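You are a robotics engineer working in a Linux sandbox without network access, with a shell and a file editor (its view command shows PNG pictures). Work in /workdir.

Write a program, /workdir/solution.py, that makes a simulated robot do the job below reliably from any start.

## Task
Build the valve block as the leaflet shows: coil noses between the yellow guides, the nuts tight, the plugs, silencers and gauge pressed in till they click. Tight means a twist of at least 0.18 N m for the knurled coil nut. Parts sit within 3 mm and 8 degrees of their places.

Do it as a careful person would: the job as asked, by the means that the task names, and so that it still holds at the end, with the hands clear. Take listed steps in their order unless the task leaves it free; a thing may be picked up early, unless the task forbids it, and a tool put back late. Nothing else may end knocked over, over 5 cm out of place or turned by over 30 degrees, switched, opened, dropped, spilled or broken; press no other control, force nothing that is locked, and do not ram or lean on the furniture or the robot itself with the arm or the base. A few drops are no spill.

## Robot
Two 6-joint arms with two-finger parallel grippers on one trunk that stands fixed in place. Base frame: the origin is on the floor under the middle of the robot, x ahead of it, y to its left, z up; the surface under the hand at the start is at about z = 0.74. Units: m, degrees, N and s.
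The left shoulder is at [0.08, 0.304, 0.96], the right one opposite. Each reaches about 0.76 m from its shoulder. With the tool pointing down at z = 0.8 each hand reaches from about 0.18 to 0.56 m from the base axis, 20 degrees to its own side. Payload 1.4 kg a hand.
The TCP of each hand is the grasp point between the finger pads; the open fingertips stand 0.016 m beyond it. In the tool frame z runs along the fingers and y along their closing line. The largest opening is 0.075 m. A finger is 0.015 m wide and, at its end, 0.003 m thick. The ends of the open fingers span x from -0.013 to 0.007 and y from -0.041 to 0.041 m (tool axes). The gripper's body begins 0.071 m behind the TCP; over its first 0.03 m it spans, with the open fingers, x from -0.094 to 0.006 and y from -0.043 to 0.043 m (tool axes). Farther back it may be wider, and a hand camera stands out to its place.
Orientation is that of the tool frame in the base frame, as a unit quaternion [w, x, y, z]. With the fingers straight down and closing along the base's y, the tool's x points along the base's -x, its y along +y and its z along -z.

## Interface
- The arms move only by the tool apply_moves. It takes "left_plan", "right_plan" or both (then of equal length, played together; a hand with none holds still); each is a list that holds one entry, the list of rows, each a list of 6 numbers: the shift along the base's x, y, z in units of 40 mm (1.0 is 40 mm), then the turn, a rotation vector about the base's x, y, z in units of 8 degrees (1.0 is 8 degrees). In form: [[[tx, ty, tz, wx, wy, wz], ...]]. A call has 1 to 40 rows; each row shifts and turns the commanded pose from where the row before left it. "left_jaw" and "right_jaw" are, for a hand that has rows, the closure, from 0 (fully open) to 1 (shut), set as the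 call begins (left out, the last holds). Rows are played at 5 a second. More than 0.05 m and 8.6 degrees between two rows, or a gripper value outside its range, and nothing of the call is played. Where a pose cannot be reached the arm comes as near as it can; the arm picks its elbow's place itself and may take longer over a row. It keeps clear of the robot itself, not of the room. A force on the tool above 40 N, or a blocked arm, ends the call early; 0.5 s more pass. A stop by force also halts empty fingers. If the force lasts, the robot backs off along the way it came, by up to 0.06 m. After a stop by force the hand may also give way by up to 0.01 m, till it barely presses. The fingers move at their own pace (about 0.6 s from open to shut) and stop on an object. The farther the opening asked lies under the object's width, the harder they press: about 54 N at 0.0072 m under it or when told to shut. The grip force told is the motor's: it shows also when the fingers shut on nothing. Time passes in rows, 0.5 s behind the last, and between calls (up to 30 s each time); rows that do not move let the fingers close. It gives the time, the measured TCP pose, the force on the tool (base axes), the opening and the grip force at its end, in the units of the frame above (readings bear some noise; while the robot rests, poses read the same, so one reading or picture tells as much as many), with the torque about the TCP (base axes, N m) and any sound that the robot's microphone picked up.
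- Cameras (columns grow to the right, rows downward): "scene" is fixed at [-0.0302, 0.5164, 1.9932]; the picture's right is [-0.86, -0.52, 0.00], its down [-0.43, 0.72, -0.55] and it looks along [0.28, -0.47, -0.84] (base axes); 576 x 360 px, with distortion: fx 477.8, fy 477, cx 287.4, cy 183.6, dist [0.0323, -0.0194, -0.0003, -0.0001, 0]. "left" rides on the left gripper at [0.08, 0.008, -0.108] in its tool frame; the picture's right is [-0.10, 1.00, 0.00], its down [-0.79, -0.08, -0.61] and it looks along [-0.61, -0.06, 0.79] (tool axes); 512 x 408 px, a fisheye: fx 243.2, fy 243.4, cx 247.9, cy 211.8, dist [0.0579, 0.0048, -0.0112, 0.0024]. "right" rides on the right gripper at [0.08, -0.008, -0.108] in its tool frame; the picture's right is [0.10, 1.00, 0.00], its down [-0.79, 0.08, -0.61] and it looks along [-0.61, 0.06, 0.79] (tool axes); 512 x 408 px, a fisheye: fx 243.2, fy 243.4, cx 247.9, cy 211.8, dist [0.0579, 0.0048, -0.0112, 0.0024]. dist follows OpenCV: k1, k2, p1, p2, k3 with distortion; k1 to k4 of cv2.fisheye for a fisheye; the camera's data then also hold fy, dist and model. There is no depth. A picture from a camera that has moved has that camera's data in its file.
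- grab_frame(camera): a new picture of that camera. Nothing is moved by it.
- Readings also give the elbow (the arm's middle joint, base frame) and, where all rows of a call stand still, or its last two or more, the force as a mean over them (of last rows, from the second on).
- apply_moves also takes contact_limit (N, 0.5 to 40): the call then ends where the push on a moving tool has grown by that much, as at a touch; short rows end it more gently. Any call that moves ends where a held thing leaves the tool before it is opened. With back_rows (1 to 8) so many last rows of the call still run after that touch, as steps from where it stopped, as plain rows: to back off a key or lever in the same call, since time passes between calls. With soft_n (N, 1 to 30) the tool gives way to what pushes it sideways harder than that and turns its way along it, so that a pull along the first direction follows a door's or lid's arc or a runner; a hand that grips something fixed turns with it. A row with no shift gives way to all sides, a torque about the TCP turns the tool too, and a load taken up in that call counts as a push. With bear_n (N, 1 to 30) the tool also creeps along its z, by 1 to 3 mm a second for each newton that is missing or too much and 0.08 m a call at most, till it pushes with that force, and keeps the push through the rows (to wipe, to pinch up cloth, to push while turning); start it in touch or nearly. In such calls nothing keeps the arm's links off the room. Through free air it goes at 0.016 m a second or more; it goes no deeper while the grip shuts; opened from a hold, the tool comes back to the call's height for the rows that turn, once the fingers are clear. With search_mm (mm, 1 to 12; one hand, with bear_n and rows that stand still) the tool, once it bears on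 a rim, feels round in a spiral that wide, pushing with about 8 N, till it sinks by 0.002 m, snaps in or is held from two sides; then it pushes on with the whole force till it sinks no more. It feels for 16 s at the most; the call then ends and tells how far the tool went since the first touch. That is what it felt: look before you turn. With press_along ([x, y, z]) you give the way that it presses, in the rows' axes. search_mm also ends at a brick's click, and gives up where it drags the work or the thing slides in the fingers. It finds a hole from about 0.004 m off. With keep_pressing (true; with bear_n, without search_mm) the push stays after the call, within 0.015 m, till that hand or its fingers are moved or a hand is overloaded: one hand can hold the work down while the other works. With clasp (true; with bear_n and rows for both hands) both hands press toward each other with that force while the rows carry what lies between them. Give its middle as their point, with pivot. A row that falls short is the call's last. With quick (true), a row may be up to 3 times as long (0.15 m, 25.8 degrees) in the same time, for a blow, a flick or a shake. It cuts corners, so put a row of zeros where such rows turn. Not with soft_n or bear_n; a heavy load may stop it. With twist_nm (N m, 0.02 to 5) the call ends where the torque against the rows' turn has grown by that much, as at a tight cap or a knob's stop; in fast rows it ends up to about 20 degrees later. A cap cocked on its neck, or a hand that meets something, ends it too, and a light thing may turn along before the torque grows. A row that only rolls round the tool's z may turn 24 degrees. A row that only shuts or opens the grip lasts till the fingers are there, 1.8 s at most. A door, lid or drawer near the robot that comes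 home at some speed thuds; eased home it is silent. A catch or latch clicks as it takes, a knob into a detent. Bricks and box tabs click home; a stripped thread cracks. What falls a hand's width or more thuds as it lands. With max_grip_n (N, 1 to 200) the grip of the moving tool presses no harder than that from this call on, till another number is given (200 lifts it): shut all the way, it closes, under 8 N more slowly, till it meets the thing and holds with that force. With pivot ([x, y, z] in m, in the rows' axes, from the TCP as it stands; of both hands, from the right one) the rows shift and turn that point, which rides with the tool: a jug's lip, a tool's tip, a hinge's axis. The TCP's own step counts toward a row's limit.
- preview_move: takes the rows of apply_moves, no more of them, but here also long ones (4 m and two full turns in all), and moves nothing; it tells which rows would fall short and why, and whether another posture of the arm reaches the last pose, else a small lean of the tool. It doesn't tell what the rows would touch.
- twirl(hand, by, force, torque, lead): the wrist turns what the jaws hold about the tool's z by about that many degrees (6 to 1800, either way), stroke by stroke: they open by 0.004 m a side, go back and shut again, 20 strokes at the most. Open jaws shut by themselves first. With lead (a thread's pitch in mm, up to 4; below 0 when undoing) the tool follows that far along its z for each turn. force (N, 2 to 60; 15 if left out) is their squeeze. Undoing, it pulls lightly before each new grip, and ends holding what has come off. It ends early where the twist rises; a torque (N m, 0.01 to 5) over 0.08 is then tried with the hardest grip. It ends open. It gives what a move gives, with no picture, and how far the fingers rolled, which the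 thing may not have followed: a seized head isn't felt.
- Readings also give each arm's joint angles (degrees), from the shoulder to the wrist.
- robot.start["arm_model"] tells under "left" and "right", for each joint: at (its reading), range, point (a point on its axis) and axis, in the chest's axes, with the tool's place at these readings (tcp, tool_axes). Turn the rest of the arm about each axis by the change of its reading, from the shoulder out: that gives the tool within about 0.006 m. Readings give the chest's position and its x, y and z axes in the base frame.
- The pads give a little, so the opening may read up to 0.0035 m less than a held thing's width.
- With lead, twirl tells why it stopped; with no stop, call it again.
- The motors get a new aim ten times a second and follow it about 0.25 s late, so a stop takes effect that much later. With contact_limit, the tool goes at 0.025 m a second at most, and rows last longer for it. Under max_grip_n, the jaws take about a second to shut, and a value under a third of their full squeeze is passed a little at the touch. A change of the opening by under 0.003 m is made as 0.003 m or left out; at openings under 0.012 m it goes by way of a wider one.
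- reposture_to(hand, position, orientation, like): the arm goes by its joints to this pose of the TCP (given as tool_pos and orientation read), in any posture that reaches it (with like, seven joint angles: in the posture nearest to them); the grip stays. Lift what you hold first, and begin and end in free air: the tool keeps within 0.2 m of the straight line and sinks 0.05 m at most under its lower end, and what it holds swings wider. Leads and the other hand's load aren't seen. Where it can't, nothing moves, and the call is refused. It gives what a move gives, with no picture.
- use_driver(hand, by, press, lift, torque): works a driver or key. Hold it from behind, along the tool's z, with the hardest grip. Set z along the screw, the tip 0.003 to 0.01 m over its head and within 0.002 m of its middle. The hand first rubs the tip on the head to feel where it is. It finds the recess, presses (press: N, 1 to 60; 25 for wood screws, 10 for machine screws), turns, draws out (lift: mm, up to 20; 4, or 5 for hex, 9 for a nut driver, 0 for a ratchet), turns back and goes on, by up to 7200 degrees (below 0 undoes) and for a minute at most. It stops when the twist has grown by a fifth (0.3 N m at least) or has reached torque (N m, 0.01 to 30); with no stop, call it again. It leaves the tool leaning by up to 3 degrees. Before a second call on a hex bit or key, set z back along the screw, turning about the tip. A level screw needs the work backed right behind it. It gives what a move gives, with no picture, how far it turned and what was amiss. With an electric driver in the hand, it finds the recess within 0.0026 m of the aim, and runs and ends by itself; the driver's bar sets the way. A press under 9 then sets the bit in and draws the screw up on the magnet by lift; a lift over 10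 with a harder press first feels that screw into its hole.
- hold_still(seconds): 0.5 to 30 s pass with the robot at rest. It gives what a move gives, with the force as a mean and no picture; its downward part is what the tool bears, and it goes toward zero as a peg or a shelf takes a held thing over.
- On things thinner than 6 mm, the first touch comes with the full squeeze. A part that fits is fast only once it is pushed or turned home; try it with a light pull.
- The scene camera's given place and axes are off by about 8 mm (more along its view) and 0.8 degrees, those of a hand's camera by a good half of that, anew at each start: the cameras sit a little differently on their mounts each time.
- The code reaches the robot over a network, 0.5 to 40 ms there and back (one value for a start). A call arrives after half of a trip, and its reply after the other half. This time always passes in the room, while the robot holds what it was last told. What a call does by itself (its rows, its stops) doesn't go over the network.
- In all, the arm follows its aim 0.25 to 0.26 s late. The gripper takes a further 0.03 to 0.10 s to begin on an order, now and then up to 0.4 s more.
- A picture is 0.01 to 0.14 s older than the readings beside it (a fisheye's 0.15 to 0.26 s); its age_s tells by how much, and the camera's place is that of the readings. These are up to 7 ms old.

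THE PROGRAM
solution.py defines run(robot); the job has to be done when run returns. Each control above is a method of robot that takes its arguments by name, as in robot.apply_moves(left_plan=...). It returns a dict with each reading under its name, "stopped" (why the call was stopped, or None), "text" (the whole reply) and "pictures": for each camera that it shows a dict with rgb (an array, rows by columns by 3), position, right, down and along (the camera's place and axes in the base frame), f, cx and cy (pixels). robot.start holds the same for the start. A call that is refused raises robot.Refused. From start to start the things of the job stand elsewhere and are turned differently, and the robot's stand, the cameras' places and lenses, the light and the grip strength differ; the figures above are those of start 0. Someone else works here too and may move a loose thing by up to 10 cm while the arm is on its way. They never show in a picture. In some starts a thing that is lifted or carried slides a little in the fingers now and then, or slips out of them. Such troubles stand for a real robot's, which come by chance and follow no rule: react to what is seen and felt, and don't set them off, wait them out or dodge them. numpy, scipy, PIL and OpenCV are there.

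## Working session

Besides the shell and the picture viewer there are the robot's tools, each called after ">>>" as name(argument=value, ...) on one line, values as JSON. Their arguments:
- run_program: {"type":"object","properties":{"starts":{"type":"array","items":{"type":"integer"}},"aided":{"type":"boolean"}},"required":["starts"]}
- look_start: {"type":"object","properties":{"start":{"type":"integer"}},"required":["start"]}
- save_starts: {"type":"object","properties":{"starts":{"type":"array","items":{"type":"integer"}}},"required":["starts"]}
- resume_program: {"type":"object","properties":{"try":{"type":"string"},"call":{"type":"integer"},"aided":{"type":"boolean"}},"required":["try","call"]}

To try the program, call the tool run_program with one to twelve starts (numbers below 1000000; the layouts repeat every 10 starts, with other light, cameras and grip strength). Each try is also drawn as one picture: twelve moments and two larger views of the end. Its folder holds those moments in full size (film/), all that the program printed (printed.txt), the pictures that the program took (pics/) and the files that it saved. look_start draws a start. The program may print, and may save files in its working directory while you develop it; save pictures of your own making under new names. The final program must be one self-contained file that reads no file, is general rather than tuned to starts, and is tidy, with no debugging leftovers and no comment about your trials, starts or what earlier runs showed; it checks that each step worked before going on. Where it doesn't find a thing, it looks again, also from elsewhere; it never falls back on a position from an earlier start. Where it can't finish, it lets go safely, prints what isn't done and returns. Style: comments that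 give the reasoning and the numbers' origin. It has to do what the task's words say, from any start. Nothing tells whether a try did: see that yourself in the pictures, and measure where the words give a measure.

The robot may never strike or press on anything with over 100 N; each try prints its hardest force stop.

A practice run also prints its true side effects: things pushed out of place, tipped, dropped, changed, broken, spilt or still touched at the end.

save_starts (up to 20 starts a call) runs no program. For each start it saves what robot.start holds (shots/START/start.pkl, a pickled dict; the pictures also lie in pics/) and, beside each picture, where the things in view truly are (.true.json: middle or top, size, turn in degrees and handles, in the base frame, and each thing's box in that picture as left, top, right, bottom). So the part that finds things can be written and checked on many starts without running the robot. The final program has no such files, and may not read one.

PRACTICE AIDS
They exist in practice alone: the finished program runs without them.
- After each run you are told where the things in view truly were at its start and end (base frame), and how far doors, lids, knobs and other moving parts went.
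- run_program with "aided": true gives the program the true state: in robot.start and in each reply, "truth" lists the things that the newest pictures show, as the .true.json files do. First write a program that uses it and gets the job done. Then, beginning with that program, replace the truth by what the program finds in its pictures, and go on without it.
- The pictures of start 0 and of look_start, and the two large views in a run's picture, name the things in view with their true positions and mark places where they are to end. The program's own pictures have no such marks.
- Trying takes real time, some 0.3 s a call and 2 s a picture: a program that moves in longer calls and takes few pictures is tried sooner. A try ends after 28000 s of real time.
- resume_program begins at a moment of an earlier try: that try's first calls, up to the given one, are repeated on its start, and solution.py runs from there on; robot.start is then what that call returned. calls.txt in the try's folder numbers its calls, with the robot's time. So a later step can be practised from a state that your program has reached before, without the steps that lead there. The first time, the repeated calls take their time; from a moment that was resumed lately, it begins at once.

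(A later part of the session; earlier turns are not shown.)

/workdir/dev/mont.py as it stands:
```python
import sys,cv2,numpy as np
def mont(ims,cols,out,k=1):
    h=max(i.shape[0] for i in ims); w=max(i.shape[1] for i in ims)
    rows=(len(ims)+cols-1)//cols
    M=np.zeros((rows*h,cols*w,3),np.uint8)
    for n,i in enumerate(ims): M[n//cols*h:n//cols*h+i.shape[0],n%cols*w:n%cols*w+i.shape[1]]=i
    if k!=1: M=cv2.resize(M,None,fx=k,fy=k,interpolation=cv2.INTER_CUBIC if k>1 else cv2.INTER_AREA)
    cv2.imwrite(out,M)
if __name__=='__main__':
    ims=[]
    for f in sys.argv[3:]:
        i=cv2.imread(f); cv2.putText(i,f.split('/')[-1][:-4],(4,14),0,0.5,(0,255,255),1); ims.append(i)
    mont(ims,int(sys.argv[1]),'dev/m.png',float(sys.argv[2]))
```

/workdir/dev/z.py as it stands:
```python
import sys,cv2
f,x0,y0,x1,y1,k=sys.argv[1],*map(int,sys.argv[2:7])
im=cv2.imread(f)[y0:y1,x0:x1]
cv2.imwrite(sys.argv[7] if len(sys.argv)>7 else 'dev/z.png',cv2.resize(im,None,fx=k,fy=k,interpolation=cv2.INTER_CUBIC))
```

>>> run_program(starts=[0,10,20,30], aided=true)

```text
start 0: the program ran to its end; ended at 39 s after 30 calls; force stops 0; side effects: none; picture: runs/004_start0/film.png
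truly, at the start (base frame, m): valve manifold middle [0.448, -0.192, 0.791], turned 7.0 degrees; solenoid coil middle [0.538, 0.142, 0.765], turned -73.0 degrees; solenoid coil middle [0.555, 0.085, 0.765], turned -73.0 degrees; solenoid coil middle [0.572, 0.027, 0.765], turned -73.0 degrees; knurled coil nut middle [0.474, 0.123, 0.758], turned -73.0 degrees; knurled coil nut middle [0.492, 0.066, 0.758], turned -73.0 degrees; knurled coil nut middle [0.509, 0.023, 0.759], turned 107.0 degrees; indicator plug middle [0.455, -0.372, 0.764], turned -90.0 degrees; indicator plug middle [0.445, -0.417, 0.764], turned -118.0 degrees; indicator plug middle [0.443, -0.496, 0.764], turned 96.0 degrees; silencer middle [0.521, -0.372, 0.773], turned -90.0 degrees; silencer middle [0.522, -0.432, 0.773], turned -90.0 degrees; pressure gauge middle [0.522, -0.492, 0.771], turned -90.0 degrees; fittings holder middle [0.492, -0.432, 0.752], turned -90.0 degrees; solenoid holder middle [0.526, 0.076, 0.749], turned -73.0 degrees
truly, at the end (base frame, m): valve manifold middle [0.448, -0.192, 0.791], turned 7.0 degrees; solenoid coil middle [0.538, 0.142, 0.765], turned -73.0 degrees; solenoid coil middle [0.555, 0.085, 0.765], turned -73.0 degrees; solenoid coil middle [0.572, 0.027, 0.765], turned -73.0 degrees; knurled coil nut middle [0.474, 0.123, 0.758], turned -73.0 degrees; knurled coil nut middle [0.492, 0.066, 0.758], turned -73.0 degrees; knurled coil nut middle [0.509, 0.023, 0.759], turned 107.0 degrees; indicator plug middle [0.455, -0.372, 0.764], turned -90.0 degrees; indicator plug middle [0.445, -0.417, 0.764], turned -118.0 degrees; indicator plug middle [0.443, -0.496, 0.764], turned 96.0 degrees; silencer middle [0.521, -0.372, 0.773], turned -90.0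 degrees; silencer middle [0.522, -0.432, 0.773], turned -90.0 degrees; pressure gauge middle [0.522, -0.492, 0.771], turned -90.0 degrees; fittings holder middle [0.492, -0.432, 0.752], turned -90.0 degrees; leaflet middle [0.744, -0.196, 0.873], turned -93.0 degrees; solenoid holder middle [0.526, 0.076, 0.749], turned -73.0 degrees
err=[1.3 3.9 1.4] rot=[-0.2 -0.5 -0.2] F=[-1.   0.9  0.6] w=0.056 q=[-40.9, 27.9, 0.0, 99.4, 52.1, 89.8, -40.7] stop=None pics=[] real=1.33
right t=22.5 cmd=[ 0.3  -0.55  0.85] err=[1.1 4.7 1.4] rot=[-0.1 -0.3 -0.1] F=[-1.3  1.4  0.7] w=0.0381 q=[-40.8, 28.0, 0.0, 99.4, 52.3, 89.8, -40.7] stop=None pics=[] real=1.30
right t=24.4 cmd=[ 0.3  -0.55  0.85] err=[0.2 4.3 1.5] rot=[ 0.  -0.3 -0.1] F=[-0.6  1.6  0. ] w=0.023 q=[-41.0, 28.0, 0.0, 99.4, 52.4, 89.8, -40.8] stop=None pics=[] real=1.08
right t=26.6 cmd=[ 0.3  -0.55  0.85] err=[0.1 4.  1.2] rot=[ 0.  -0.3 -0.2] F=[ 1.2 -0.8  0.8] w=0.0109 q=[-41.0, 28.0, 0.0, 99.4, 52.3, 89.8, -40.9] stop=None pics=[] real=1.46
right t=28.5 cmd=[ 0.3  -0.55  0.85] err=[0.  3.8 1.3] rot=[-0.1 -0.2 -0.1] F=[0.7 0.1 0.2] w=0.0 q=[-41.0, 28.0, 0.0, 99.4, 52.3, 90.0, -40.9] stop=None pics=[] real=1.38
right t=30.8 cmd=[ 0.42 -0.31  0.87] err=[0.5 4.  5.2] rot=[ 0.5 -0.5  0.1] F=[-5.7 -0.9 -1.5] w=0.0 q=[-1.0, 31.9, 0.0, 87.6, 60.0, 89.5, -1.2] stop=None pics=[] real=1.55
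right t=32.5 cmd=[ 0.42  -0.31   0.775] err=[2.4 4.  5.8] rot=[ 0.5 -0.3  0.1] F=[ 0.6 -0.6  0.9] w=0.0 q=[-1.1, 41.1, 0.0, 95.7, 42.9, 89.5, -1.2] stop=None pics=[] real=1.01
right t=36.7 cmd=[ 0.42  -0.22   0.775] err=[ -1.9 -33.2   4.2] rot=[-6.1  0.2  0.3] F=[-2.4 -8.   0.3] w=0.0 q=[9.1, 42.3, 0.0, 94.4, 44.4, 96.0, 8.9] stop=None pics=[] real=3.75
t: 36.7
left_tool_pos: [0.3104, 0.3688, 0.9728]
left_orientation: [-0.004, -0.001, 1.0, 0.008]
left_wrist_force: [0.2, -0.4, -0.7]
left_moment: [0.01, -0.02, -0.01]
left_width: 0.075
left_grasp_force: 0.1
left_joint angles: [-12.6, 6.8, 0.0, 99.1, 74.3, 91.0, -12.5]
left_elbow: [0.11, 0.3109, 1.2218]
right_tool_pos: [0.4181, -0.2532, 0.7792]
right_orientation: [-0.002, -0.003, 0.999, -0.053]
right_wrist_force: [-2.4, -8.0, 0.3]
right_moment: [0.09, -0.1, 0.08]
right_width: 0.0
right_grasp_force: 41.8
right_joint angles: [9.1, 42.3, 0.0, 94.4, 44.4, 96.0, 8.9]
right_elbow: [0.2551, -0.269, 1.1551]
right joints allow a turn about the tool's z of: [110.0, -130.0]
chest position: [0.0, 0.0, 0.9601]
chest axes: [[1.0, 0.0, 0.0], [0.0, 1.0, 0.0002], [0.0, -0.0002, 1.0]]
right t=37.6 cmd=[ 0.42  -0.31   0.775] err=[ 0.5 31.   0.7] rot=[-1.1  0.3  0. ] F=[ 3.5  0.7 -1.3] w=0.0 q=[3.5, 42.0, 0.0, 95.5, 42.8, 91.2, 3.5] stop=None pics=[] real=1.05
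right t=39.1 cmd=[ 0.42 -0.31  0.9 ] err=[ 2.1 30.9 -5.6] rot=[-1.1  0.1  0.1] F=[ 5.8  0.  -0.5] w=0.0 q=[3.4, 32.0, 0.0, 83.0, 65.2, 91.1, 3.3] stop=None pics=[] real=1.32

start 10: the program ran to its end; ended at 38 s after 30 calls; force stops 0; side effects: none; picture: runs/004_start10/film.png
truly, at the start (base frame, m): valve manifold middle [0.448, -0.192, 0.791], turned 7.0 degrees; solenoid coil middle [0.538, 0.142, 0.765], turned -73.0 degrees; solenoid coil middle [0.555, 0.085, 0.765], turned -73.0 degrees; solenoid coil middle [0.572, 0.027, 0.765], turned -73.0 degrees; knurled coil nut middle [0.474, 0.123, 0.758], turned -73.0 degrees; knurled coil nut middle [0.492, 0.066, 0.758], turned -73.0 degrees; knurled coil nut middle [0.509, 0.023, 0.759], turned 107.0 degrees; indicator plug middle [0.455, -0.372, 0.764], turned -90.0 degrees; indicator plug middle [0.445, -0.417, 0.764], turned -118.0 degrees; indicator plug middle [0.443, -0.496, 0.764], turned 96.0 degrees; silencer middle [0.521, -0.372, 0.773], turned -90.0 degrees; silencer middle [0.522, -0.432, 0.773], turned -90.0 degrees; pressure gauge middle [0.522, -0.492, 0.771], turned -90.0 degrees; fittings holder middle [0.492, -0.432, 0.752], turned -90.0 degrees; solenoid holder middle [0.526, 0.076, 0.749], turned -73.0 degrees
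truly, at the end (base frame, m): valve manifold middle [0.448, -0.192, 0.791], turned 7.0 degrees; solenoid coil middle [0.538, 0.142, 0.765], turned -73.0 degrees; solenoid coil middle [0.555, 0.085, 0.765], turned -73.0 degrees; solenoid coil middle [0.572, 0.027, 0.765], turned -73.0 degrees; knurled coil nut middle [0.474, 0.123, 0.758], turned -73.0 degrees; knurled coil nut middle [0.492, 0.066, 0.758], turned -73.0 degrees; knurled coil nut middle [0.509, 0.023, 0.759], turned 107.0 degrees; indicator plug middle [0.455, -0.372, 0.764], turned -90.0 degrees; indicator plug middle [0.445, -0.417, 0.764], turned -118.0 degrees; indicator plug middle [0.443, -0.496, 0.764], turned 96.0 degrees; silencer middle [0.521, -0.372, 0.773], turned -90.0 degrees; silencer middle [0.522, -0.432, 0.773], turned -90.0 degrees; pressure gauge middle [0.522, -0.492, 0.771], turned -90.0 degrees; fittings holder middle [0.492, -0.432, 0.752], turned -90.0 degrees; leaflet middle [0.744, -0.196, 0.873], turned -93.0 degrees; solenoid holder middle [0.526, 0.076, 0.749], turned -73.0 degrees
0.4  1.1] rot=[-0.2 -0.5  0.1] F=[-2.1  0.6  0.2] w=0.0559 q=[-41.4, 28.4, 0.0, 98.9, 52.2, 89.9, -41.5] stop=None pics=[] real=1.30
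right t=21.5 cmd=[ 0.3  -0.55  0.85] err=[ 0.5 -0.9  0.6] rot=[-0.1 -0.5  0.1] F=[0.9 0.  0.6] w=0.0381 q=[-41.5, 28.7, 0.0, 98.6, 52.5, 89.8, -41.6] stop=None pics=[] real=1.39
right t=23.5 cmd=[ 0.3  -0.55  0.85] err=[-0.3 -0.9  0.6] rot=[-0.1 -0.1  0. ] F=[-0.7  1.5 -0.6] w=0.023 q=[-41.5, 28.7, 0.0, 98.6, 52.6, 90.0, -41.5] stop=None pics=[] real=1.20
right t=25.5 cmd=[ 0.3  -0.55  0.85] err=[-0.1 -0.9  0.6] rot=[-0.2 -0.2  0.1] F=[0.  0.7 0.3] w=0.0111 q=[-41.5, 28.7, 0.0, 98.6, 52.6, 90.0, -41.5] stop=None pics=[] real=1.23
right t=27.5 cmd=[ 0.3  -0.55  0.85] err=[-1.2 -0.5  0. ] rot=[0. 0. 0.] F=[-0.1 -0.3  0.2] w=0.0 q=[-41.5, 28.7, 0.0, 98.7, 52.5, 90.0, -41.5] stop=None pics=[] real=1.33
right t=29.9 cmd=[ 0.42 -0.31  0.87] err=[-1.5  3.3  2.1] rot=[ 0.3 -0.6  0.2] F=[-4.4  0.  -1.6] w=0.0 q=[-1.2, 31.6, 0.0, 88.8, 59.0, 89.5, -1.3] stop=None pics=[] real=1.55
right t=31.6 cmd=[ 0.42  -0.31   0.775] err=[0.4 2.  3.7] rot=[ 0.5 -0.2  0.1] F=[-3.3 -0.6  0.9] w=0.0 q=[-1.3, 41.0, 0.0, 96.4, 42.2, 89.5, -1.4] stop=None pics=[] real=1.56
right t=35.8 cmd=[ 0.42  -0.22   0.775] err=[ -0.9 -33.5   2.9] rot=[-6.3 -0.3  0.3] F=[ 0.1 -8.3  1.1] w=0.0 q=[9.2, 42.2, 0.0, 94.8, 43.6, 96.3, 8.9] stop=None pics=[] real=4.30
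t: 35.8
left_tool_pos: [0.3099, 0.3687, 0.9727]
left_orientation: [-0.004, -0.001, 1.0, 0.008]
left_wrist_force: [-0.2, 0.3, 0.7]
left_moment: [0.05, 0.01, 0.03]
left_width: 0.075
left_grasp_force: 0.0
left_joint angles: [-12.6, 6.8, 0.0, 99.2, 74.3, 91.0, -12.5]
left_elbow: [0.11, 0.311, 1.2221]
right_tool_pos: [0.4191, -0.2535, 0.7779]
right_orientation: [0.003, -0.003, 0.998, -0.055]
right_wrist_force: [0.1, -8.3, 1.1]
right_moment: [0.13, -0.09, 0.08]
right_width: 0.0
right_grasp_force: 41.4
right_joint angles: [9.2, 42.2, 0.0, 94.8, 43.6, 96.3, 8.9]
right_elbow: [0.255, -0.2681, 1.156]
right joints allow a turn about the tool's z of: [110.0, -130.0]
chest position: [0.0002, -0.0002, 0.9601]
chest axes: [[1.0, 0.0, 0.0], [0.0, 1.0, 0.0002], [0.0, -0.0002, 1.0]]
right t=36.8 cmd=[ 0.42  -0.31   0.775] err=[-2.5 33.1 -3.7] rot=[-1.3  0.3  0.1] F=[ 3.1  0.3 -1.3] w=0.0 q=[3.8, 42.1, 0.0, 96.6, 41.7, 91.3, 3.7] stop=None pics=[] real=0.98
right t=38.3 cmd=[ 0.42 -0.31  0.9 ] err=[-1.1 32.6 -5.1] rot=[-1.1  0.1  0. ] F=[-0.7  0.  -1.2] w=0.0 q=[3.7, 31.3, 0.0, 84.0, 64.9, 91.2, 3.7] stop=None pics=[] real=1.30

start 20: the program ran to its end; ended at 38 s after 30 calls; force stops 0; side effects: none; picture: runs/004_start20/film.png
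truly, at the start (base frame, m): valve manifold middle [0.448, -0.192, 0.791], turned 7.0 degrees; solenoid coil middle [0.538, 0.142, 0.765], turned -73.0 degrees; solenoid coil middle [0.555, 0.085, 0.765], turned -73.0 degrees; solenoid coil middle [0.572, 0.027, 0.765], turned -73.0 degrees; knurled coil nut middle [0.474, 0.123, 0.758], turned -73.0 degrees; knurled coil nut middle [0.492, 0.066, 0.758], turned -73.0 degrees; knurled coil nut middle [0.509, 0.023, 0.759], turned 107.0 degrees; indicator plug middle [0.455, -0.372, 0.764], turned -90.0 degrees; indicator plug middle [0.445, -0.417, 0.764], turned -118.0 degrees; indicator plug middle [0.443, -0.496, 0.764], turned 96.0 degrees; silencer middle [0.521, -0.372, 0.773], turned -90.0 degrees; silencer middle [0.522, -0.432, 0.773], turned -90.0 degrees; pressure gauge middle [0.522, -0.492, 0.771], turned -90.0 degrees; fittings holder middle [0.492, -0.432, 0.752], turned -90.0 degrees; solenoid holder middle [0.526, 0.076, 0.749], turned -73.0 degrees
truly, at the end (base frame, m): valve manifold middle [0.448, -0.192, 0.791], turned 7.0 degrees; solenoid coil middle [0.538, 0.142, 0.765], turned -73.0 degrees; solenoid coil middle [0.555, 0.085, 0.765], turned -73.0 degrees; solenoid coil middle [0.572, 0.027, 0.765], turned -73.0 degrees; knurled coil nut middle [0.474, 0.123, 0.758], turned -73.0 degrees; knurled coil nut middle [0.492, 0.066, 0.758], turned -73.0 degrees; knurled coil nut middle [0.509, 0.023, 0.759], turned 107.0 degrees; indicator plug middle [0.455, -0.372, 0.764], turned -90.0 degrees; indicator plug middle [0.445, -0.417, 0.764], turned -118.0 degrees; indicator plug middle [0.443, -0.496, 0.764], turned 96.0 degrees; silencer middle [0.521, -0.372, 0.773], turned -90.0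 degrees; silencer middle [0.522, -0.432, 0.773], turned -90.0 degrees; pressure gauge middle [0.522, -0.492, 0.771], turned -90.0 degrees; fittings holder middle [0.492, -0.432, 0.752], turned -90.0 degrees; leaflet middle [0.744, -0.196, 0.873], turned -93.0 degrees; solenoid holder middle [0.526, 0.076, 0.749], turned -73.0 degrees
 0.  -0.5  0. ] F=[-1.2  0.6 -0.6] w=0.0559 q=[-41.3, 28.3, 0.0, 99.4, 51.9, 89.7, -41.3] stop=None pics=[] real=1.34
right t=21.2 cmd=[ 0.3  -0.55  0.85] err=[-0.3  1.6 -0.7] rot=[-0.1 -0.3  0. ] F=[-0.9  0.2  0.3] w=0.0381 q=[-41.3, 28.3, 0.0, 99.4, 51.9, 89.9, -41.3] stop=None pics=[] real=1.28
right t=23.2 cmd=[ 0.3  -0.55  0.85] err=[-0.6  1.1 -0.7] rot=[-0.1 -0.3  0. ] F=[ 0.8 -0.6  0. ] w=0.023 q=[-41.4, 28.3, 0.0, 99.4, 51.9, 89.8, -41.3] stop=None pics=[] real=1.28
right t=25.1 cmd=[ 0.3  -0.55  0.85] err=[-0.5  1.2 -0.7] rot=[-0.1 -0.3  0. ] F=[-1.  -0.2 -0.3] w=0.0111 q=[-41.3, 28.3, 0.0, 99.4, 51.9, 89.8, -41.3] stop=None pics=[] real=1.44
right t=27.0 cmd=[ 0.3  -0.55  0.85] err=[-0.5  1.1 -0.7] rot=[-0.1 -0.3  0. ] F=[ 1.  -0.1  0.1] w=0.0 q=[-41.4, 28.3, 0.0, 99.4, 51.9, 89.8, -41.3] stop=None pics=[] real=1.45
right t=29.4 cmd=[ 0.42 -0.31  0.87] err=[-0.2  2.   1.5] rot=[ 0.6 -0.5  0.1] F=[-1.4  0.2 -2.4] w=0.0 q=[-1.4, 32.0, 0.0, 88.2, 59.3, 89.3, -1.5] stop=None pics=[] real=1.68
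right t=31.1 cmd=[ 0.42  -0.31   0.775] err=[-0.8  2.4  1.9] rot=[ 0.7 -0.2  0.1] F=[-0.1 -0.8  0.6] w=0.0 q=[-1.3, 41.2, 0.0, 96.7, 42.0, 89.3, -1.5] stop=None pics=[] real=2.07
right t=35.2 cmd=[ 0.42  -0.22   0.775] err=[ -0.5 -33.4   2.8] rot=[-6.1 -0.2  0.3] F=[-0.8 -8.4  1.1] w=0.0 q=[9.1, 42.3, 0.0, 94.6, 43.8, 96.1, 8.9] stop=None pics=[] real=2.91
t: 35.2
left_tool_pos: [0.3105, 0.3663, 0.9729]
left_orientation: [-0.003, -0.001, 1.0, 0.002]
left_wrist_force: [-0.2, 0.2, 0.4]
left_moment: [0.01, 0.02, 0.02]
left_width: 0.075
left_grasp_force: 0.1
left_joint angles: [-12.6, 6.7, 0.0, 99.2, 74.4, 90.3, -12.5]
left_elbow: [0.11, 0.311, 1.2221]
right_tool_pos: [0.4195, -0.2534, 0.7778]
right_orientation: [0.002, -0.003, 0.999, -0.053]
right_wrist_force: [-0.8, -8.4, 1.1]
right_moment: [0.14, -0.12, 0.06]
right_width: 0.0
right_grasp_force: 41.3
right_joint angles: [9.1, 42.3, 0.0, 94.6, 43.8, 96.1, 8.9]
right_elbow: [0.2552, -0.269, 1.1549]
right joints allow a turn about the tool's z of: [110.0, -130.0]
chest position: [-0.0001, -0.0002, 0.9599]
chest axes: [[1.0, 0.0, 0.0], [0.0, 1.0, 0.0002], [0.0, -0.0002, 1.0]]
right t=36.1 cmd=[ 0.42  -0.31   0.775] err=[-1.  32.4 -2.8] rot=[-1.1  0.2  0. ] F=[3.7 1.2 0.4] w=0.0 q=[3.6, 42.2, 0.0, 96.2, 41.9, 91.1, 3.6] stop=None pics=[] real=0.98
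right t=37.7 cmd=[ 0.42 -0.31  0.9 ] err=[-0.9 31.1 -6.7] rot=[-1.   0.2 -0.1] F=[-2.5  0.3 -1.6] w=0.0 q=[3.4, 31.5, 0.0, 84.1, 64.7, 91.0, 3.5] stop=None pics=[] real=1.25

start 30: the program ran to its end; ended at 37 s after 30 calls; force stops 0; side effects: none; picture: runs/004_start30/film.png
truly, at the start (base frame, m): valve manifold middle [0.448, -0.192, 0.791], turned 7.0 degrees; solenoid coil middle [0.538, 0.142, 0.765], turned -73.0 degrees; solenoid coil middle [0.555, 0.085, 0.765], turned -73.0 degrees; solenoid coil middle [0.572, 0.027, 0.765], turned -73.0 degrees; knurled coil nut middle [0.474, 0.123, 0.758], turned -73.0 degrees; knurled coil nut middle [0.492, 0.066, 0.758], turned -73.0 degrees; knurled coil nut middle [0.509, 0.023, 0.759], turned 107.0 degrees; indicator plug middle [0.455, -0.372, 0.764], turned -90.0 degrees; indicator plug middle [0.445, -0.417, 0.764], turned -118.0 degrees; indicator plug middle [0.443, -0.496, 0.764], turned 96.0 degrees; silencer middle [0.521, -0.372, 0.773], turned -90.0 degrees; silencer middle [0.522, -0.432, 0.773], turned -90.0 degrees; pressure gauge middle [0.522, -0.492, 0.771], turned -90.0 degrees; fittings holder middle [0.492, -0.432, 0.752], turned -90.0 degrees; solenoid holder middle [0.526, 0.076, 0.749], turned -73.0 degrees
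truly, at the end (base frame, m): valve manifold middle [0.448, -0.192, 0.791], turned 7.0 degrees; solenoid coil middle [0.538, 0.142, 0.765], turned -73.0 degrees; solenoid coil middle [0.555, 0.085, 0.765], turned -73.0 degrees; solenoid coil middle [0.572, 0.027, 0.765], turned -73.0 degrees; knurled coil nut middle [0.474, 0.123, 0.758], turned -73.0 degrees; knurled coil nut middle [0.492, 0.066, 0.758], turned -73.0 degrees; knurled coil nut middle [0.509, 0.023, 0.759], turned 107.0 degrees; indicator plug middle [0.455, -0.372, 0.764], turned -90.0 degrees; indicator plug middle [0.445, -0.417, 0.764], turned -118.0 degrees; indicator plug middle [0.443, -0.496, 0.764], turned 96.0 degrees; silencer middle [0.521, -0.372, 0.773], turned -90.0 degrees; silencer middle [0.522, -0.432, 0.773], turned -90.0 degrees; pressure gauge middle [0.522, -0.492, 0.771], turned -90.0 degrees; fittings holder middle [0.492, -0.432, 0.752], turned -90.0 degrees; leaflet middle [0.744, -0.196, 0.873], turned -93.0 degrees; solenoid holder middle [0.526, 0.076, 0.749], turned -73.0 degrees
t=[-0.3 -0.6 -0.2] F=[-0.1  0.7 -0.2] w=0.056 q=[-41.3, 27.8, 0.0, 99.5, 52.0, 89.8, -41.2] stop=None pics=[] real=1.31
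right t=20.9 cmd=[ 0.3  -0.55  0.85] err=[-1.   1.6  1.5] rot=[-0.2 -0.6 -0.2] F=[-1.   0.3  0.6] w=0.0379 q=[-41.4, 27.9, 0.0, 99.5, 52.1, 89.8, -41.2] stop=None pics=[] real=1.64
right t=22.8 cmd=[ 0.3  -0.55  0.85] err=[-1.1  1.1  1.7] rot=[-0.2 -0.5 -0.2] F=[-1.7  1.3  0. ] w=0.023 q=[-41.5, 27.9, 0.0, 99.5, 52.1, 89.8, -41.2] stop=None pics=[] real=1.34
right t=24.7 cmd=[ 0.3  -0.55  0.85] err=[-0.9  1.3  1.7] rot=[-0.2 -0.5 -0.2] F=[-0.7  1.2 -0.3] w=0.0111 q=[-41.4, 27.9, 0.0, 99.5, 52.1, 89.8, -41.2] stop=None pics=[] real=1.31
right t=26.7 cmd=[ 0.3  -0.55  0.85] err=[-1.1  1.1  1.7] rot=[-0.2 -0.5 -0.2] F=[-1.4  1.3  0.3] w=0.0 q=[-41.4, 27.9, 0.0, 99.5, 52.1, 89.8, -41.2] stop=None pics=[] real=1.24
right t=29.0 cmd=[ 0.42 -0.31  0.87] err=[0.1 2.2 1.8] rot=[ 0.7 -0.7  0. ] F=[ 1.1 -0.1  0.6] w=0.0 q=[-1.4, 31.9, 0.0, 88.4, 59.0, 89.3, -1.3] stop=None pics=[] real=2.18
right t=30.7 cmd=[ 0.42  -0.31   0.775] err=[-1.7  1.8  2.8] rot=[ 0.2 -0.2  0. ] F=[0.  0.  0.7] w=0.0 q=[-1.3, 40.9, 0.0, 97.0, 42.0, 89.7, -1.3] stop=None pics=[] real=1.90
right t=34.9 cmd=[ 0.42  -0.22   0.775] err=[ -2.1 -33.4   3.1] rot=[-6.2  0.   0.3] F=[-0.9 -8.7  1.4] w=0.0 q=[9.1, 42.3, 0.0, 94.7, 44.1, 96.1, 8.9] stop=None pics=[] real=3.94
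t: 34.9
left_tool_pos: [0.3103, 0.3691, 0.9929]
left_orientation: [-0.004, -0.001, 1.0, 0.009]
left_wrist_force: [-0.1, -0.6, -0.2]
left_moment: [-0.01, 0.02, 0.0]
left_width: 0.075
left_grasp_force: 0.1
left_joint angles: [-12.6, 6.9, 0.0, 94.4, 79.0, 91.1, -12.6]
left_elbow: [0.1099, 0.3111, 1.2222]
right_tool_pos: [0.4179, -0.2534, 0.7781]
right_orientation: [0.0, -0.003, 0.999, -0.054]
right_wrist_force: [-0.9, -8.7, 1.4]
right_moment: [0.11, -0.13, 0.08]
right_width: 0.0
right_grasp_force: 41.3
right_joint angles: [9.1, 42.3, 0.0, 94.7, 44.1, 96.1, 8.9]
right_elbow: [0.255, -0.2691, 1.1552]
right joints allow a turn about the tool's z of: [110.0, -130.0]
chest position: [-0.0001, -0.0001, 0.96]
chest axes: [[1.0, 0.0, 0.0], [0.0, 1.0, 0.0002], [0.0, -0.0002, 1.0]]
right t=35.8 cmd=[ 0.42  -0.31   0.775] err=[ 1.  30.3 -1. ] rot=[-1.1  0.  -0.1] F=[ 5.4  0.6 -0.4] w=0.0 q=[3.4, 42.2, 0.0, 95.7, 42.2, 91.2, 3.5] stop=None pics=[] real=0.99
right t=37.3 cmd=[ 0.42 -0.31  0.9 ] err=[ 0.2 31.5 -6.4] rot=[-1.1  0.3  0.1] F=[ 3.6  0.2 -1.4] w=0.0 q=[3.5, 31.8, 0.0, 83.6, 65.0, 91.1, 3.5] stop=None pics=[] real=1.35
```

```bash
which gcc g++ cc clang; python3 --version; python3 -c "import numba" ; python3 -c "import matplotlib"
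```

```text
Python 3.13.15which: no gcc in (/usr/local/sbin:/usr/local/bin:/usr/sbin:/usr/bin:/sbin:/bin)
which: no g++ in (/usr/local/sbin:/usr/local/bin:/usr/sbin:/usr/bin:/sbin:/bin)
which: no cc in (/usr/local/sbin:/usr/local/bin:/usr/sbin:/usr/bin:/sbin:/bin)
which: no clang in (/usr/local/sbin:/usr/local/bin:/usr/sbin:/usr/bin:/sbin:/bin)
Traceback (most recent call last):
  File "<string>", line 1, in <module>
    import numba
ModuleNotFoundError: No module named 'numba'
Traceback (most recent call last):
  File "<string>", line 1, in <module>
    import matplotlib
ModuleNotFoundError: No module named 'matplotlib'
```

```bash
cd /workdir; ls runs/004_start10/pics/*right.png; python3 - <<'E'
import cv2,glob,sys
sys.path.insert(0,'dev')
from mont import mont
fs=sorted(glob.glob('runs/004_start10/pics/*right.png'))[1:5]
mont([cv2.imread(f)[::-1,::-1][100:] for f in fs],2,'dev/m.png',1.8)
E
```

```text
runs/004_start10/pics/000_right.png
runs/004_start10/pics/003_right.png
runs/004_start10/pics/006_right.png
runs/004_start10/pics/008_right.png
runs/004_start10/pics/010_right.png
runs/004_start10/pics/016_right.png
runs/004_start10/pics/018_right.png
runs/004_start10/pics/020_right.png
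runs/004_start10/pics/023_right.png
runs/004_start10/pics/025_right.png
runs/004_start10/pics/027_right.png
runs/004_start10/pics/031_right.png
runs/004_start10/pics/034_right.png
```

View /workdir/dev/m.png

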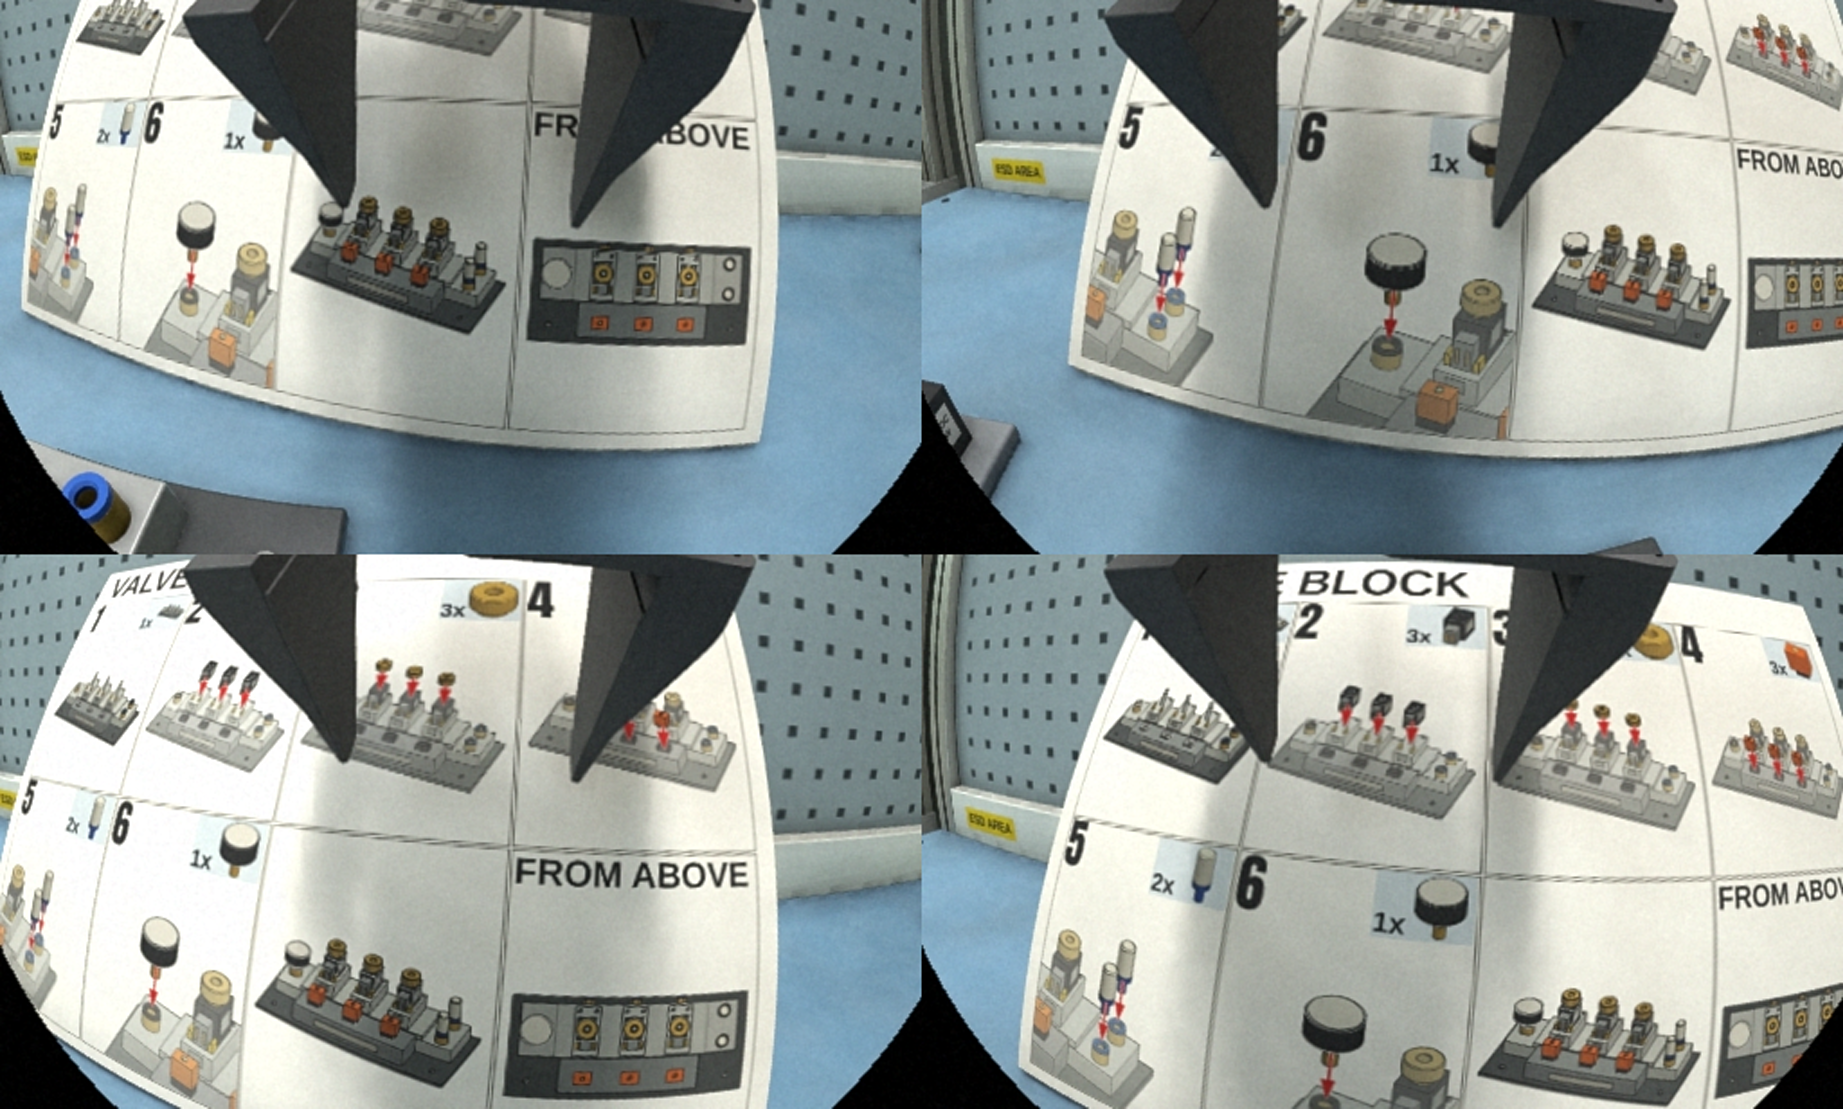

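```bash
cd /workdir
python3 - <<'E'
import pickle
print({s:round(float(pickle.load(open(f'shots/{s}/start.pkl','rb'))['pictures']['scene']['position'][0]),4) for s in range(20)},file=open('dev/ids.txt','w'))
E
cat > dev/base1.py <<E
import numpy as np, pickle, time, cv2
from scipy.spatial.transform import Rotation as Rot
IDS=$(cat dev/ids.txt)
E
cat >> dev/base1.py <<'E'
def start_id(robot):
    x=robot.start['pictures']['scene']['position'][0]
    return min(IDS,key=lambda s:abs(IDS[s]-x))
def rv(v): return Rot.from_rotvec(v).as_matrix()
def lg(R): return Rot.from_matrix(R).as_rotvec()
def q2R(q): return Rot.from_quat([q[1],q[2],q[3],q[0]]).as_matrix()
DOWN=np.diag([-1.,1,-1])
def ori(yaw,tilt=0,roll=0):
    return rv([0,0,np.radians(yaw)])@rv([0,-np.radians(tilt),0])@rv([np.radians(roll),0,0])@DOWN
LOG=[]
class Arm:
    def __init__(s,robot,side):
        s.robot=robot; s.side=side; s.take(robot.start); s.cp,s.cR=s.p.copy(),s.R.copy()
    def take(s,r):
        s.r=r; s.p=np.array(r[s.side+'_tool_pos']); s.R=q2R(r[s.side+'_orientation']); s.F=np.array(r[s.side+'_wrist_force'])
    def go(s,p,R=None,step=0.03,n=None,tail=0,tag='',**kw):
        R=s.cR if R is None else R
        d=np.array(p)-s.cp; w=lg(R@s.cR.T)
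        n=n or int(max(1,np.ceil(np.linalg.norm(d)/step),np.ceil(np.degrees(np.linalg.norm(w))/7)))
        rows=[[*map(float,d/n/0.04),*map(float,np.degrees(w)/n/8)]]*n+[[0.]*6]*tail
        if 'jaw' in kw: kw[s.side+'_jaw']=kw.pop('jaw')
        r=s.robot.apply_moves(**{s.side+'_plan':[rows]},**kw)
        s.cp,s.cR=np.array(p,float),R; s.take(r)
        LOG.append(dict(kind='go',side=s.side,cp=s.cp.copy(),cR=R.copy(),r=dict(r),tag=tag,kw=kw))
        return r
    def snap(s,tag='',cam=None):
        r=s.robot.grab_frame(camera=cam or s.side)
        LOG.append(dict(kind='snap',side=s.side,pic=r['pictures'][cam or s.side],r=dict(s.r),truth=r.get('truth'),tag=tag))
def save(): pickle.dump(LOG,open('out.pkl','wb'))
E
cat dev/base1.py > solution.py; cat >> solution.py <<'E'
def run(robot):
    A=Arm(robot,'right'); L=Arm(robot,'left'); s=start_id(robot)
    if s==10:
        A.go([0.35,-0.25,0.95],ori(0,0))
        for p,y,t in [([0.48,-0.2,0.95],0,0),([0.42,-0.2,0.87],0,0),([0.50,-0.19,0.865],0,10),([0.58,-0.19,0.865],0,20),([0.40,-0.19,0.865],0,35),([0.5,-0.19,0.865],0,40),
                      ([0.38,-0.16,0.865],60,20),([0.46,-0.16,0.865],60,20),([0.55,-0.15,0.865],60,20),([0.54,-0.14,0.865],100,10),([0.45,-0.14,0.865],100,10),([0.36,-0.15,0.865],100,10),([0.45,-0.12,0.92],97,10),
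                      ([0.45,-0.19,0.865],80,35),([0.36,-0.19,0.865],80,35),([0.54,-0.19,0.865],70,35),([0.45,-0.2,0.9],0,10),
                      ([0.36,-0.22,0.865],-80,10),([0.45,-0.21,0.865],-80,10),([0.54,-0.20,0.865],-80,0),([0.45,-0.25,0.92],-83,0),([0.42,-0.19,0.865],-60,30),([0.5,-0.19,0.865],-50,30),
                      ([0.48,-0.43,0.87],0,10),([0.47,-0.43,0.815],0,10),([0.54,-0.43,0.815],0,20),([0.47,-0.40,0.815],0,40),([0.53,-0.40,0.815],0,45),([0.53,-0.47,0.815],-20,45),([0.47,-0.42,0.815],-70,20),([0.47,-0.39,0.815],70,20),([0.47,-0.43,0.815],40,35),([0.47,-0.43,0.815],-50,40)]:
            A.go(p,ori(y,t),tail=2); A.snap()
        A.go([0.3,-0.45,0.97],ori(0,0))
        for p,y,t in [([0.53,0.08,0.87],-20,10),([0.55,0.08,0.80],17,20),([0.58,0.09,0.80],17,30),([0.53,0.08,0.80],10,45),([0.54,0.10,0.80],-60,20),([0.54,0.10,0.80],-73,40),([0.55,0.05,0.80],-30,40),([0.50,0.05,0.80],-30,10),([0.47,0.08,0.80],60,10)]:
            L.go(p,ori(y,t),tail=2); L.snap()
    if s==0:
        A.go([0.45,-0.2,0.9],ori(10,10),tail=2)
        for ax in range(3):
            e=np.eye(3)[ax]*0.001
            for sg in [1]*7+[-1]*14+[1]*7:
                A.go(A.cp+sg*e,tag=f'ax{ax}')
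        for k in range(10):
            A.go(A.cp,tail=4,tag='rest')
    if s==2:
        for tilt,x in [(10,0.40),(0,0.40),(35,0.45)]:
            A.go([x,-0.55,0.85],ori(-30,tilt),jaw=1)
            A.go([x,-0.55,0.765],tail=2)
            for k in range(14):
                A.go(A.cp+[0,0,-0.003],tail=2,tag=f'press{tilt}')
                if A.F[2]>28: break
            for k in range(5): A.go(A.cp+[0,0,0.005],tail=2,tag=f'rel{tilt}')
            A.go([x,-0.55,0.85])
    if s==12:
        A.go([0.45,-0.285,0.88],ori(0,10),jaw=1)
        A.go([0.45,-0.285,0.775],tail=2)
        for k in range(14):
            A.go(A.cp+[0,0.012,0],lg and rv([np.radians(1.8),0,0])@A.cR if k>2 else None,tail=2,tag='push')
            if A.F[1]<-30: break
        A.snap(cam='scene')
        A.go([0.45,-0.285,0.775],ori(0,10)); A.go([0.45,-0.285,0.88])
    save()
E
```

```text
(no output)
```

>>> run_program(starts=[0,2,10,12], aided=true)

```text
start 0: the program ran to its end; ended at 79 s after 95 calls; force stops 0; side effects: none; picture: runs/005_start0/film.png
truly, at the start (base frame, m): valve manifold middle [0.448, -0.192, 0.791], turned 7.0 degrees; solenoid coil middle [0.538, 0.142, 0.765], turned -73.0 degrees; solenoid coil middle [0.555, 0.085, 0.765], turned -73.0 degrees; solenoid coil middle [0.572, 0.027, 0.765], turned -73.0 degrees; knurled coil nut middle [0.474, 0.123, 0.758], turned -73.0 degrees; knurled coil nut middle [0.492, 0.066, 0.758], turned -73.0 degrees; knurled coil nut middle [0.509, 0.023, 0.759], turned 107.0 degrees; indicator plug middle [0.455, -0.372, 0.764], turned -90.0 degrees; indicator plug middle [0.445, -0.417, 0.764], turned -118.0 degrees; indicator plug middle [0.443, -0.496, 0.764], turned 96.0 degrees; silencer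 middle [0.521, -0.372, 0.773], turned -90.0 degrees; silencer middle [0.522, -0.432, 0.773], turned -90.0 degrees; pressure gauge middle [0.522, -0.492, 0.771], turned -90.0 degrees; fittings holder middle [0.492, -0.432, 0.752], turned -90.0 degrees; solenoid holder middle [0.526, 0.076, 0.749], turned -73.0 degrees
truly, at the end (base frame, m): valve manifold middle [0.448, -0.192, 0.791], turned 7.0 degrees; solenoid coil middle [0.538, 0.142, 0.765], turned -73.0 degrees; solenoid coil middle [0.555, 0.085, 0.765], turned -73.0 degrees; solenoid coil middle [0.572, 0.027, 0.765], turned -73.0 degrees; knurled coil nut middle [0.474, 0.123, 0.758], turned -73.0 degrees; knurled coil nut middle [0.492, 0.066, 0.758], turned -73.0 degrees; knurled coil nut middle [0.509, 0.023, 0.759], turned 107.0 degrees; indicator plug middle [0.455, -0.372, 0.764], turned -90.0 degrees; indicator plug middle [0.445, -0.417, 0.764], turned -118.0 degrees; indicator plug middle [0.443, -0.496, 0.764], turned 96.0 degrees; silencer middle [0.521, -0.372, 0.773], turned -90.0 degrees; silencer middle [0.522, -0.432, 0.773], turned -90.0 degrees; pressure gauge middle [0.522, -0.492, 0.771], turned -90.0 degrees; fittings holder middle [0.492, -0.432, 0.752], turned -90.0 degrees; leaflet middle [0.744, -0.196, 0.873], turned -93.0 degrees; solenoid holder middle [0.526, 0.076, 0.749], turned -73.0 degrees

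start 2: the program ran to its end; ended at 77 s after 66 calls; force stops 0; side effects: none; picture: runs/005_start2/film.png
truly, at the start (base frame, m): valve manifold middle [0.439, -0.182, 0.791], turned -2.0 degrees; solenoid coil middle [0.453, 0.282, 0.765], turned -66.0 degrees; solenoid coil middle [0.477, 0.227, 0.765], turned -66.0 degrees; solenoid coil middle [0.502, 0.172, 0.765], turned -66.0 degrees; knurled coil nut middle [0.393, 0.255, 0.758], turned -66.0 degrees; knurled coil nut middle [0.403, 0.189, 0.758], turned 56.0 degrees; knurled coil nut middle [0.425, 0.133, 0.758], turned 112.0 degrees; indicator plug middle [0.432, -0.316, 0.764], turned -80.0 degrees; indicator plug middle [0.442, -0.375, 0.764], turned -80.0 degrees; indicator plug middle [0.452, -0.434, 0.764], turned -80.0 degrees; silencer middle [0.497, -0.305, 0.773], turned -80.0 degrees; silencer middle [0.507, -0.364, 0.773], turned -80.0 degrees; pressure gauge middle [0.517, -0.423, 0.771], turned -80.0 degrees; solenoid holder middle [0.45, 0.215, 0.749], turned -66.0 degrees; fittings holder middle [0.477, -0.369, 0.752], turned -80.0 degrees
truly, at the end (base frame, m): valve manifold middle [0.439, -0.182, 0.791], turned -2.0 degrees; solenoid coil middle [0.453, 0.282, 0.765], turned -66.0 degrees; solenoid coil middle [0.477, 0.227, 0.765], turned -66.0 degrees; solenoid coil middle [0.502, 0.172, 0.765], turned -66.0 degrees; knurled coil nut middle [0.393, 0.255, 0.758], turned -66.0 degrees; knurled coil nut middle [0.403, 0.189, 0.758], turned 56.0 degrees; knurled coil nut middle [0.425, 0.133, 0.758], turned 112.0 degrees; indicator plug middle [0.432, -0.316, 0.764], turned -80.0 degrees; indicator plug middle [0.442, -0.375, 0.764], turned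 -80.0 degrees; indicator plug middle [0.452, -0.434, 0.764], turned -80.0 degrees; silencer middle [0.497, -0.305, 0.773], turned -80.0 degrees; silencer middle [0.507, -0.364, 0.773], turned -80.0 degrees; pressure gauge middle [0.517, -0.423, 0.771], turned -80.0 degrees; fittings holder middle [0.477, -0.369, 0.752], turned -80.0 degrees; solenoid holder middle [0.45, 0.215, 0.749], turned -66.0 degrees; insulating tape middle [0.78, -0.61, 0.749], turned -90.0 degrees

start 10: the program ran to its end; ended at 95 s after 86 calls; force stops 0; side effects: none; picture: runs/005_start10/film.png
truly, at the start (base frame, m): valve manifold middle [0.448, -0.192, 0.791], turned 7.0 degrees; solenoid coil middle [0.538, 0.142, 0.765], turned -73.0 degrees; solenoid coil middle [0.555, 0.085, 0.765], turned -73.0 degrees; solenoid coil middle [0.572, 0.027, 0.765], turned -73.0 degrees; knurled coil nut middle [0.474, 0.123, 0.758], turned -73.0 degrees; knurled coil nut middle [0.492, 0.066, 0.758], turned -73.0 degrees; knurled coil nut middle [0.509, 0.023, 0.759], turned 107.0 degrees; indicator plug middle [0.455, -0.372, 0.764], turned -90.0 degrees; indicator plug middle [0.445, -0.417, 0.764], turned -118.0 degrees; indicator plug middle [0.443, -0.496, 0.764], turned 96.0 degrees; silencer middle [0.521, -0.372, 0.773], turned -90.0 degrees; silencer middle [0.522, -0.432, 0.773], turned -90.0 degrees; pressure gauge middle [0.522, -0.492, 0.771], turned -90.0 degrees; fittings holder middle [0.492, -0.432, 0.752], turned -90.0 degrees; solenoid holder middle [0.526, 0.076, 0.749], turned -73.0 degrees
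truly, at the end (base frame, m): valve manifold middle [0.448, -0.192, 0.791], turned 7.0 degrees; solenoid coil middle [0.539, 0.143, 0.765], turned -71.0 degrees; solenoid coil middle [0.555, 0.085, 0.765], turned -73.0 degrees; solenoid coil middle [0.572, 0.027, 0.765], turned -73.0 degrees; knurled coil nut middle [0.474, 0.123, 0.758], turned -73.0 degrees; knurled coil nut middle [0.492, 0.066, 0.758], turned -73.0 degrees; knurled coil nut middle [0.509, 0.023, 0.759], turned 107.0 degrees; indicator plug middle [0.458, -0.373, 0.764], turned -91.0 degrees; indicator plug middle [0.447, -0.418, 0.764], turned -119.0 degrees; indicator plug middle [0.443, -0.497, 0.764], turned 94.0 degrees; silencer middle [0.524, -0.374, 0.773], turned -93.0 degrees; silencer middle [0.523, -0.434, 0.773], turned -90.0 degrees; pressure gauge middle [0.522, -0.494, 0.771], turned -81.0 degrees; solenoid holder middle [0.526, 0.076, 0.749], turned -73.0 degrees; fittings holder middle [0.493, -0.434, 0.752], turned -91.0 degrees; leaflet middle [0.744, -0.196, 0.873], turned -93.0 degrees

start 12: the program ran to its end; ended at 24 s after 19 calls; force stops 0; side effects: none; picture: runs/005_start12/film.png
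truly, at the start (base frame, m): valve manifold middle [0.439, -0.182, 0.791], turned -2.0 degrees; solenoid coil middle [0.453, 0.282, 0.765], turned -66.0 degrees; solenoid coil middle [0.477, 0.227, 0.765], turned -66.0 degrees; solenoid coil middle [0.502, 0.172, 0.765], turned -66.0 degrees; knurled coil nut middle [0.393, 0.255, 0.758], turned -66.0 degrees; knurled coil nut middle [0.403, 0.189, 0.758], turned 56.0 degrees; knurled coil nut middle [0.425, 0.133, 0.758], turned 112.0 degrees; indicator plug middle [0.432, -0.316, 0.764], turned -80.0 degrees; indicator plug middle [0.442, -0.375, 0.764], turned -80.0 degrees; indicator plug middle [0.452, -0.434, 0.764], turned -80.0 degrees; silencer middle [0.497, -0.305, 0.773], turned -80.0 degrees; silencer middle [0.507, -0.364, 0.773], turned -80.0 degrees; pressure gauge middle [0.517, -0.423, 0.771], turned -80.0 degrees; solenoid holder middle [0.45, 0.215, 0.749], turned -66.0 degrees; fittings holder middle [0.477, -0.369, 0.752], turned -80.0 degrees
truly, at the end (base frame, m): valve manifold middle [0.439, -0.182, 0.791], turned -2.0 degrees; solenoid coil middle [0.453, 0.282, 0.765], turned -66.0 degrees; solenoid coil middle [0.477, 0.227, 0.765], turned -66.0 degrees; solenoid coil middle [0.502, 0.172, 0.765], turned -66.0 degrees; knurled coil nut middle [0.393, 0.255, 0.758], turned -66.0 degrees; knurled coil nut middle [0.403, 0.189, 0.758], turned 56.0 degrees; knurled coil nut middle [0.425, 0.133, 0.758], turned 112.0 degrees; indicator plug middle [0.432, -0.316, 0.764], turned -80.0 degrees; indicator plug middle [0.442, -0.375, 0.764], turned -80.0 degrees; indicator plug middle [0.452, -0.434, 0.764], turned -80.0 degrees; silencer middle [0.497, -0.305, 0.773], turned -80.0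 degrees; silencer middle [0.507, -0.364, 0.773], turned -80.0 degrees; pressure gauge middle [0.517, -0.423, 0.771], turned -80.0 degrees; fittings holder middle [0.477, -0.369, 0.752], turned -80.0 degrees; leaflet middle [0.733, -0.154, 0.873], turned -84.0 degrees; solenoid holder middle [0.45, 0.215, 0.749], turned -66.0 degrees
```

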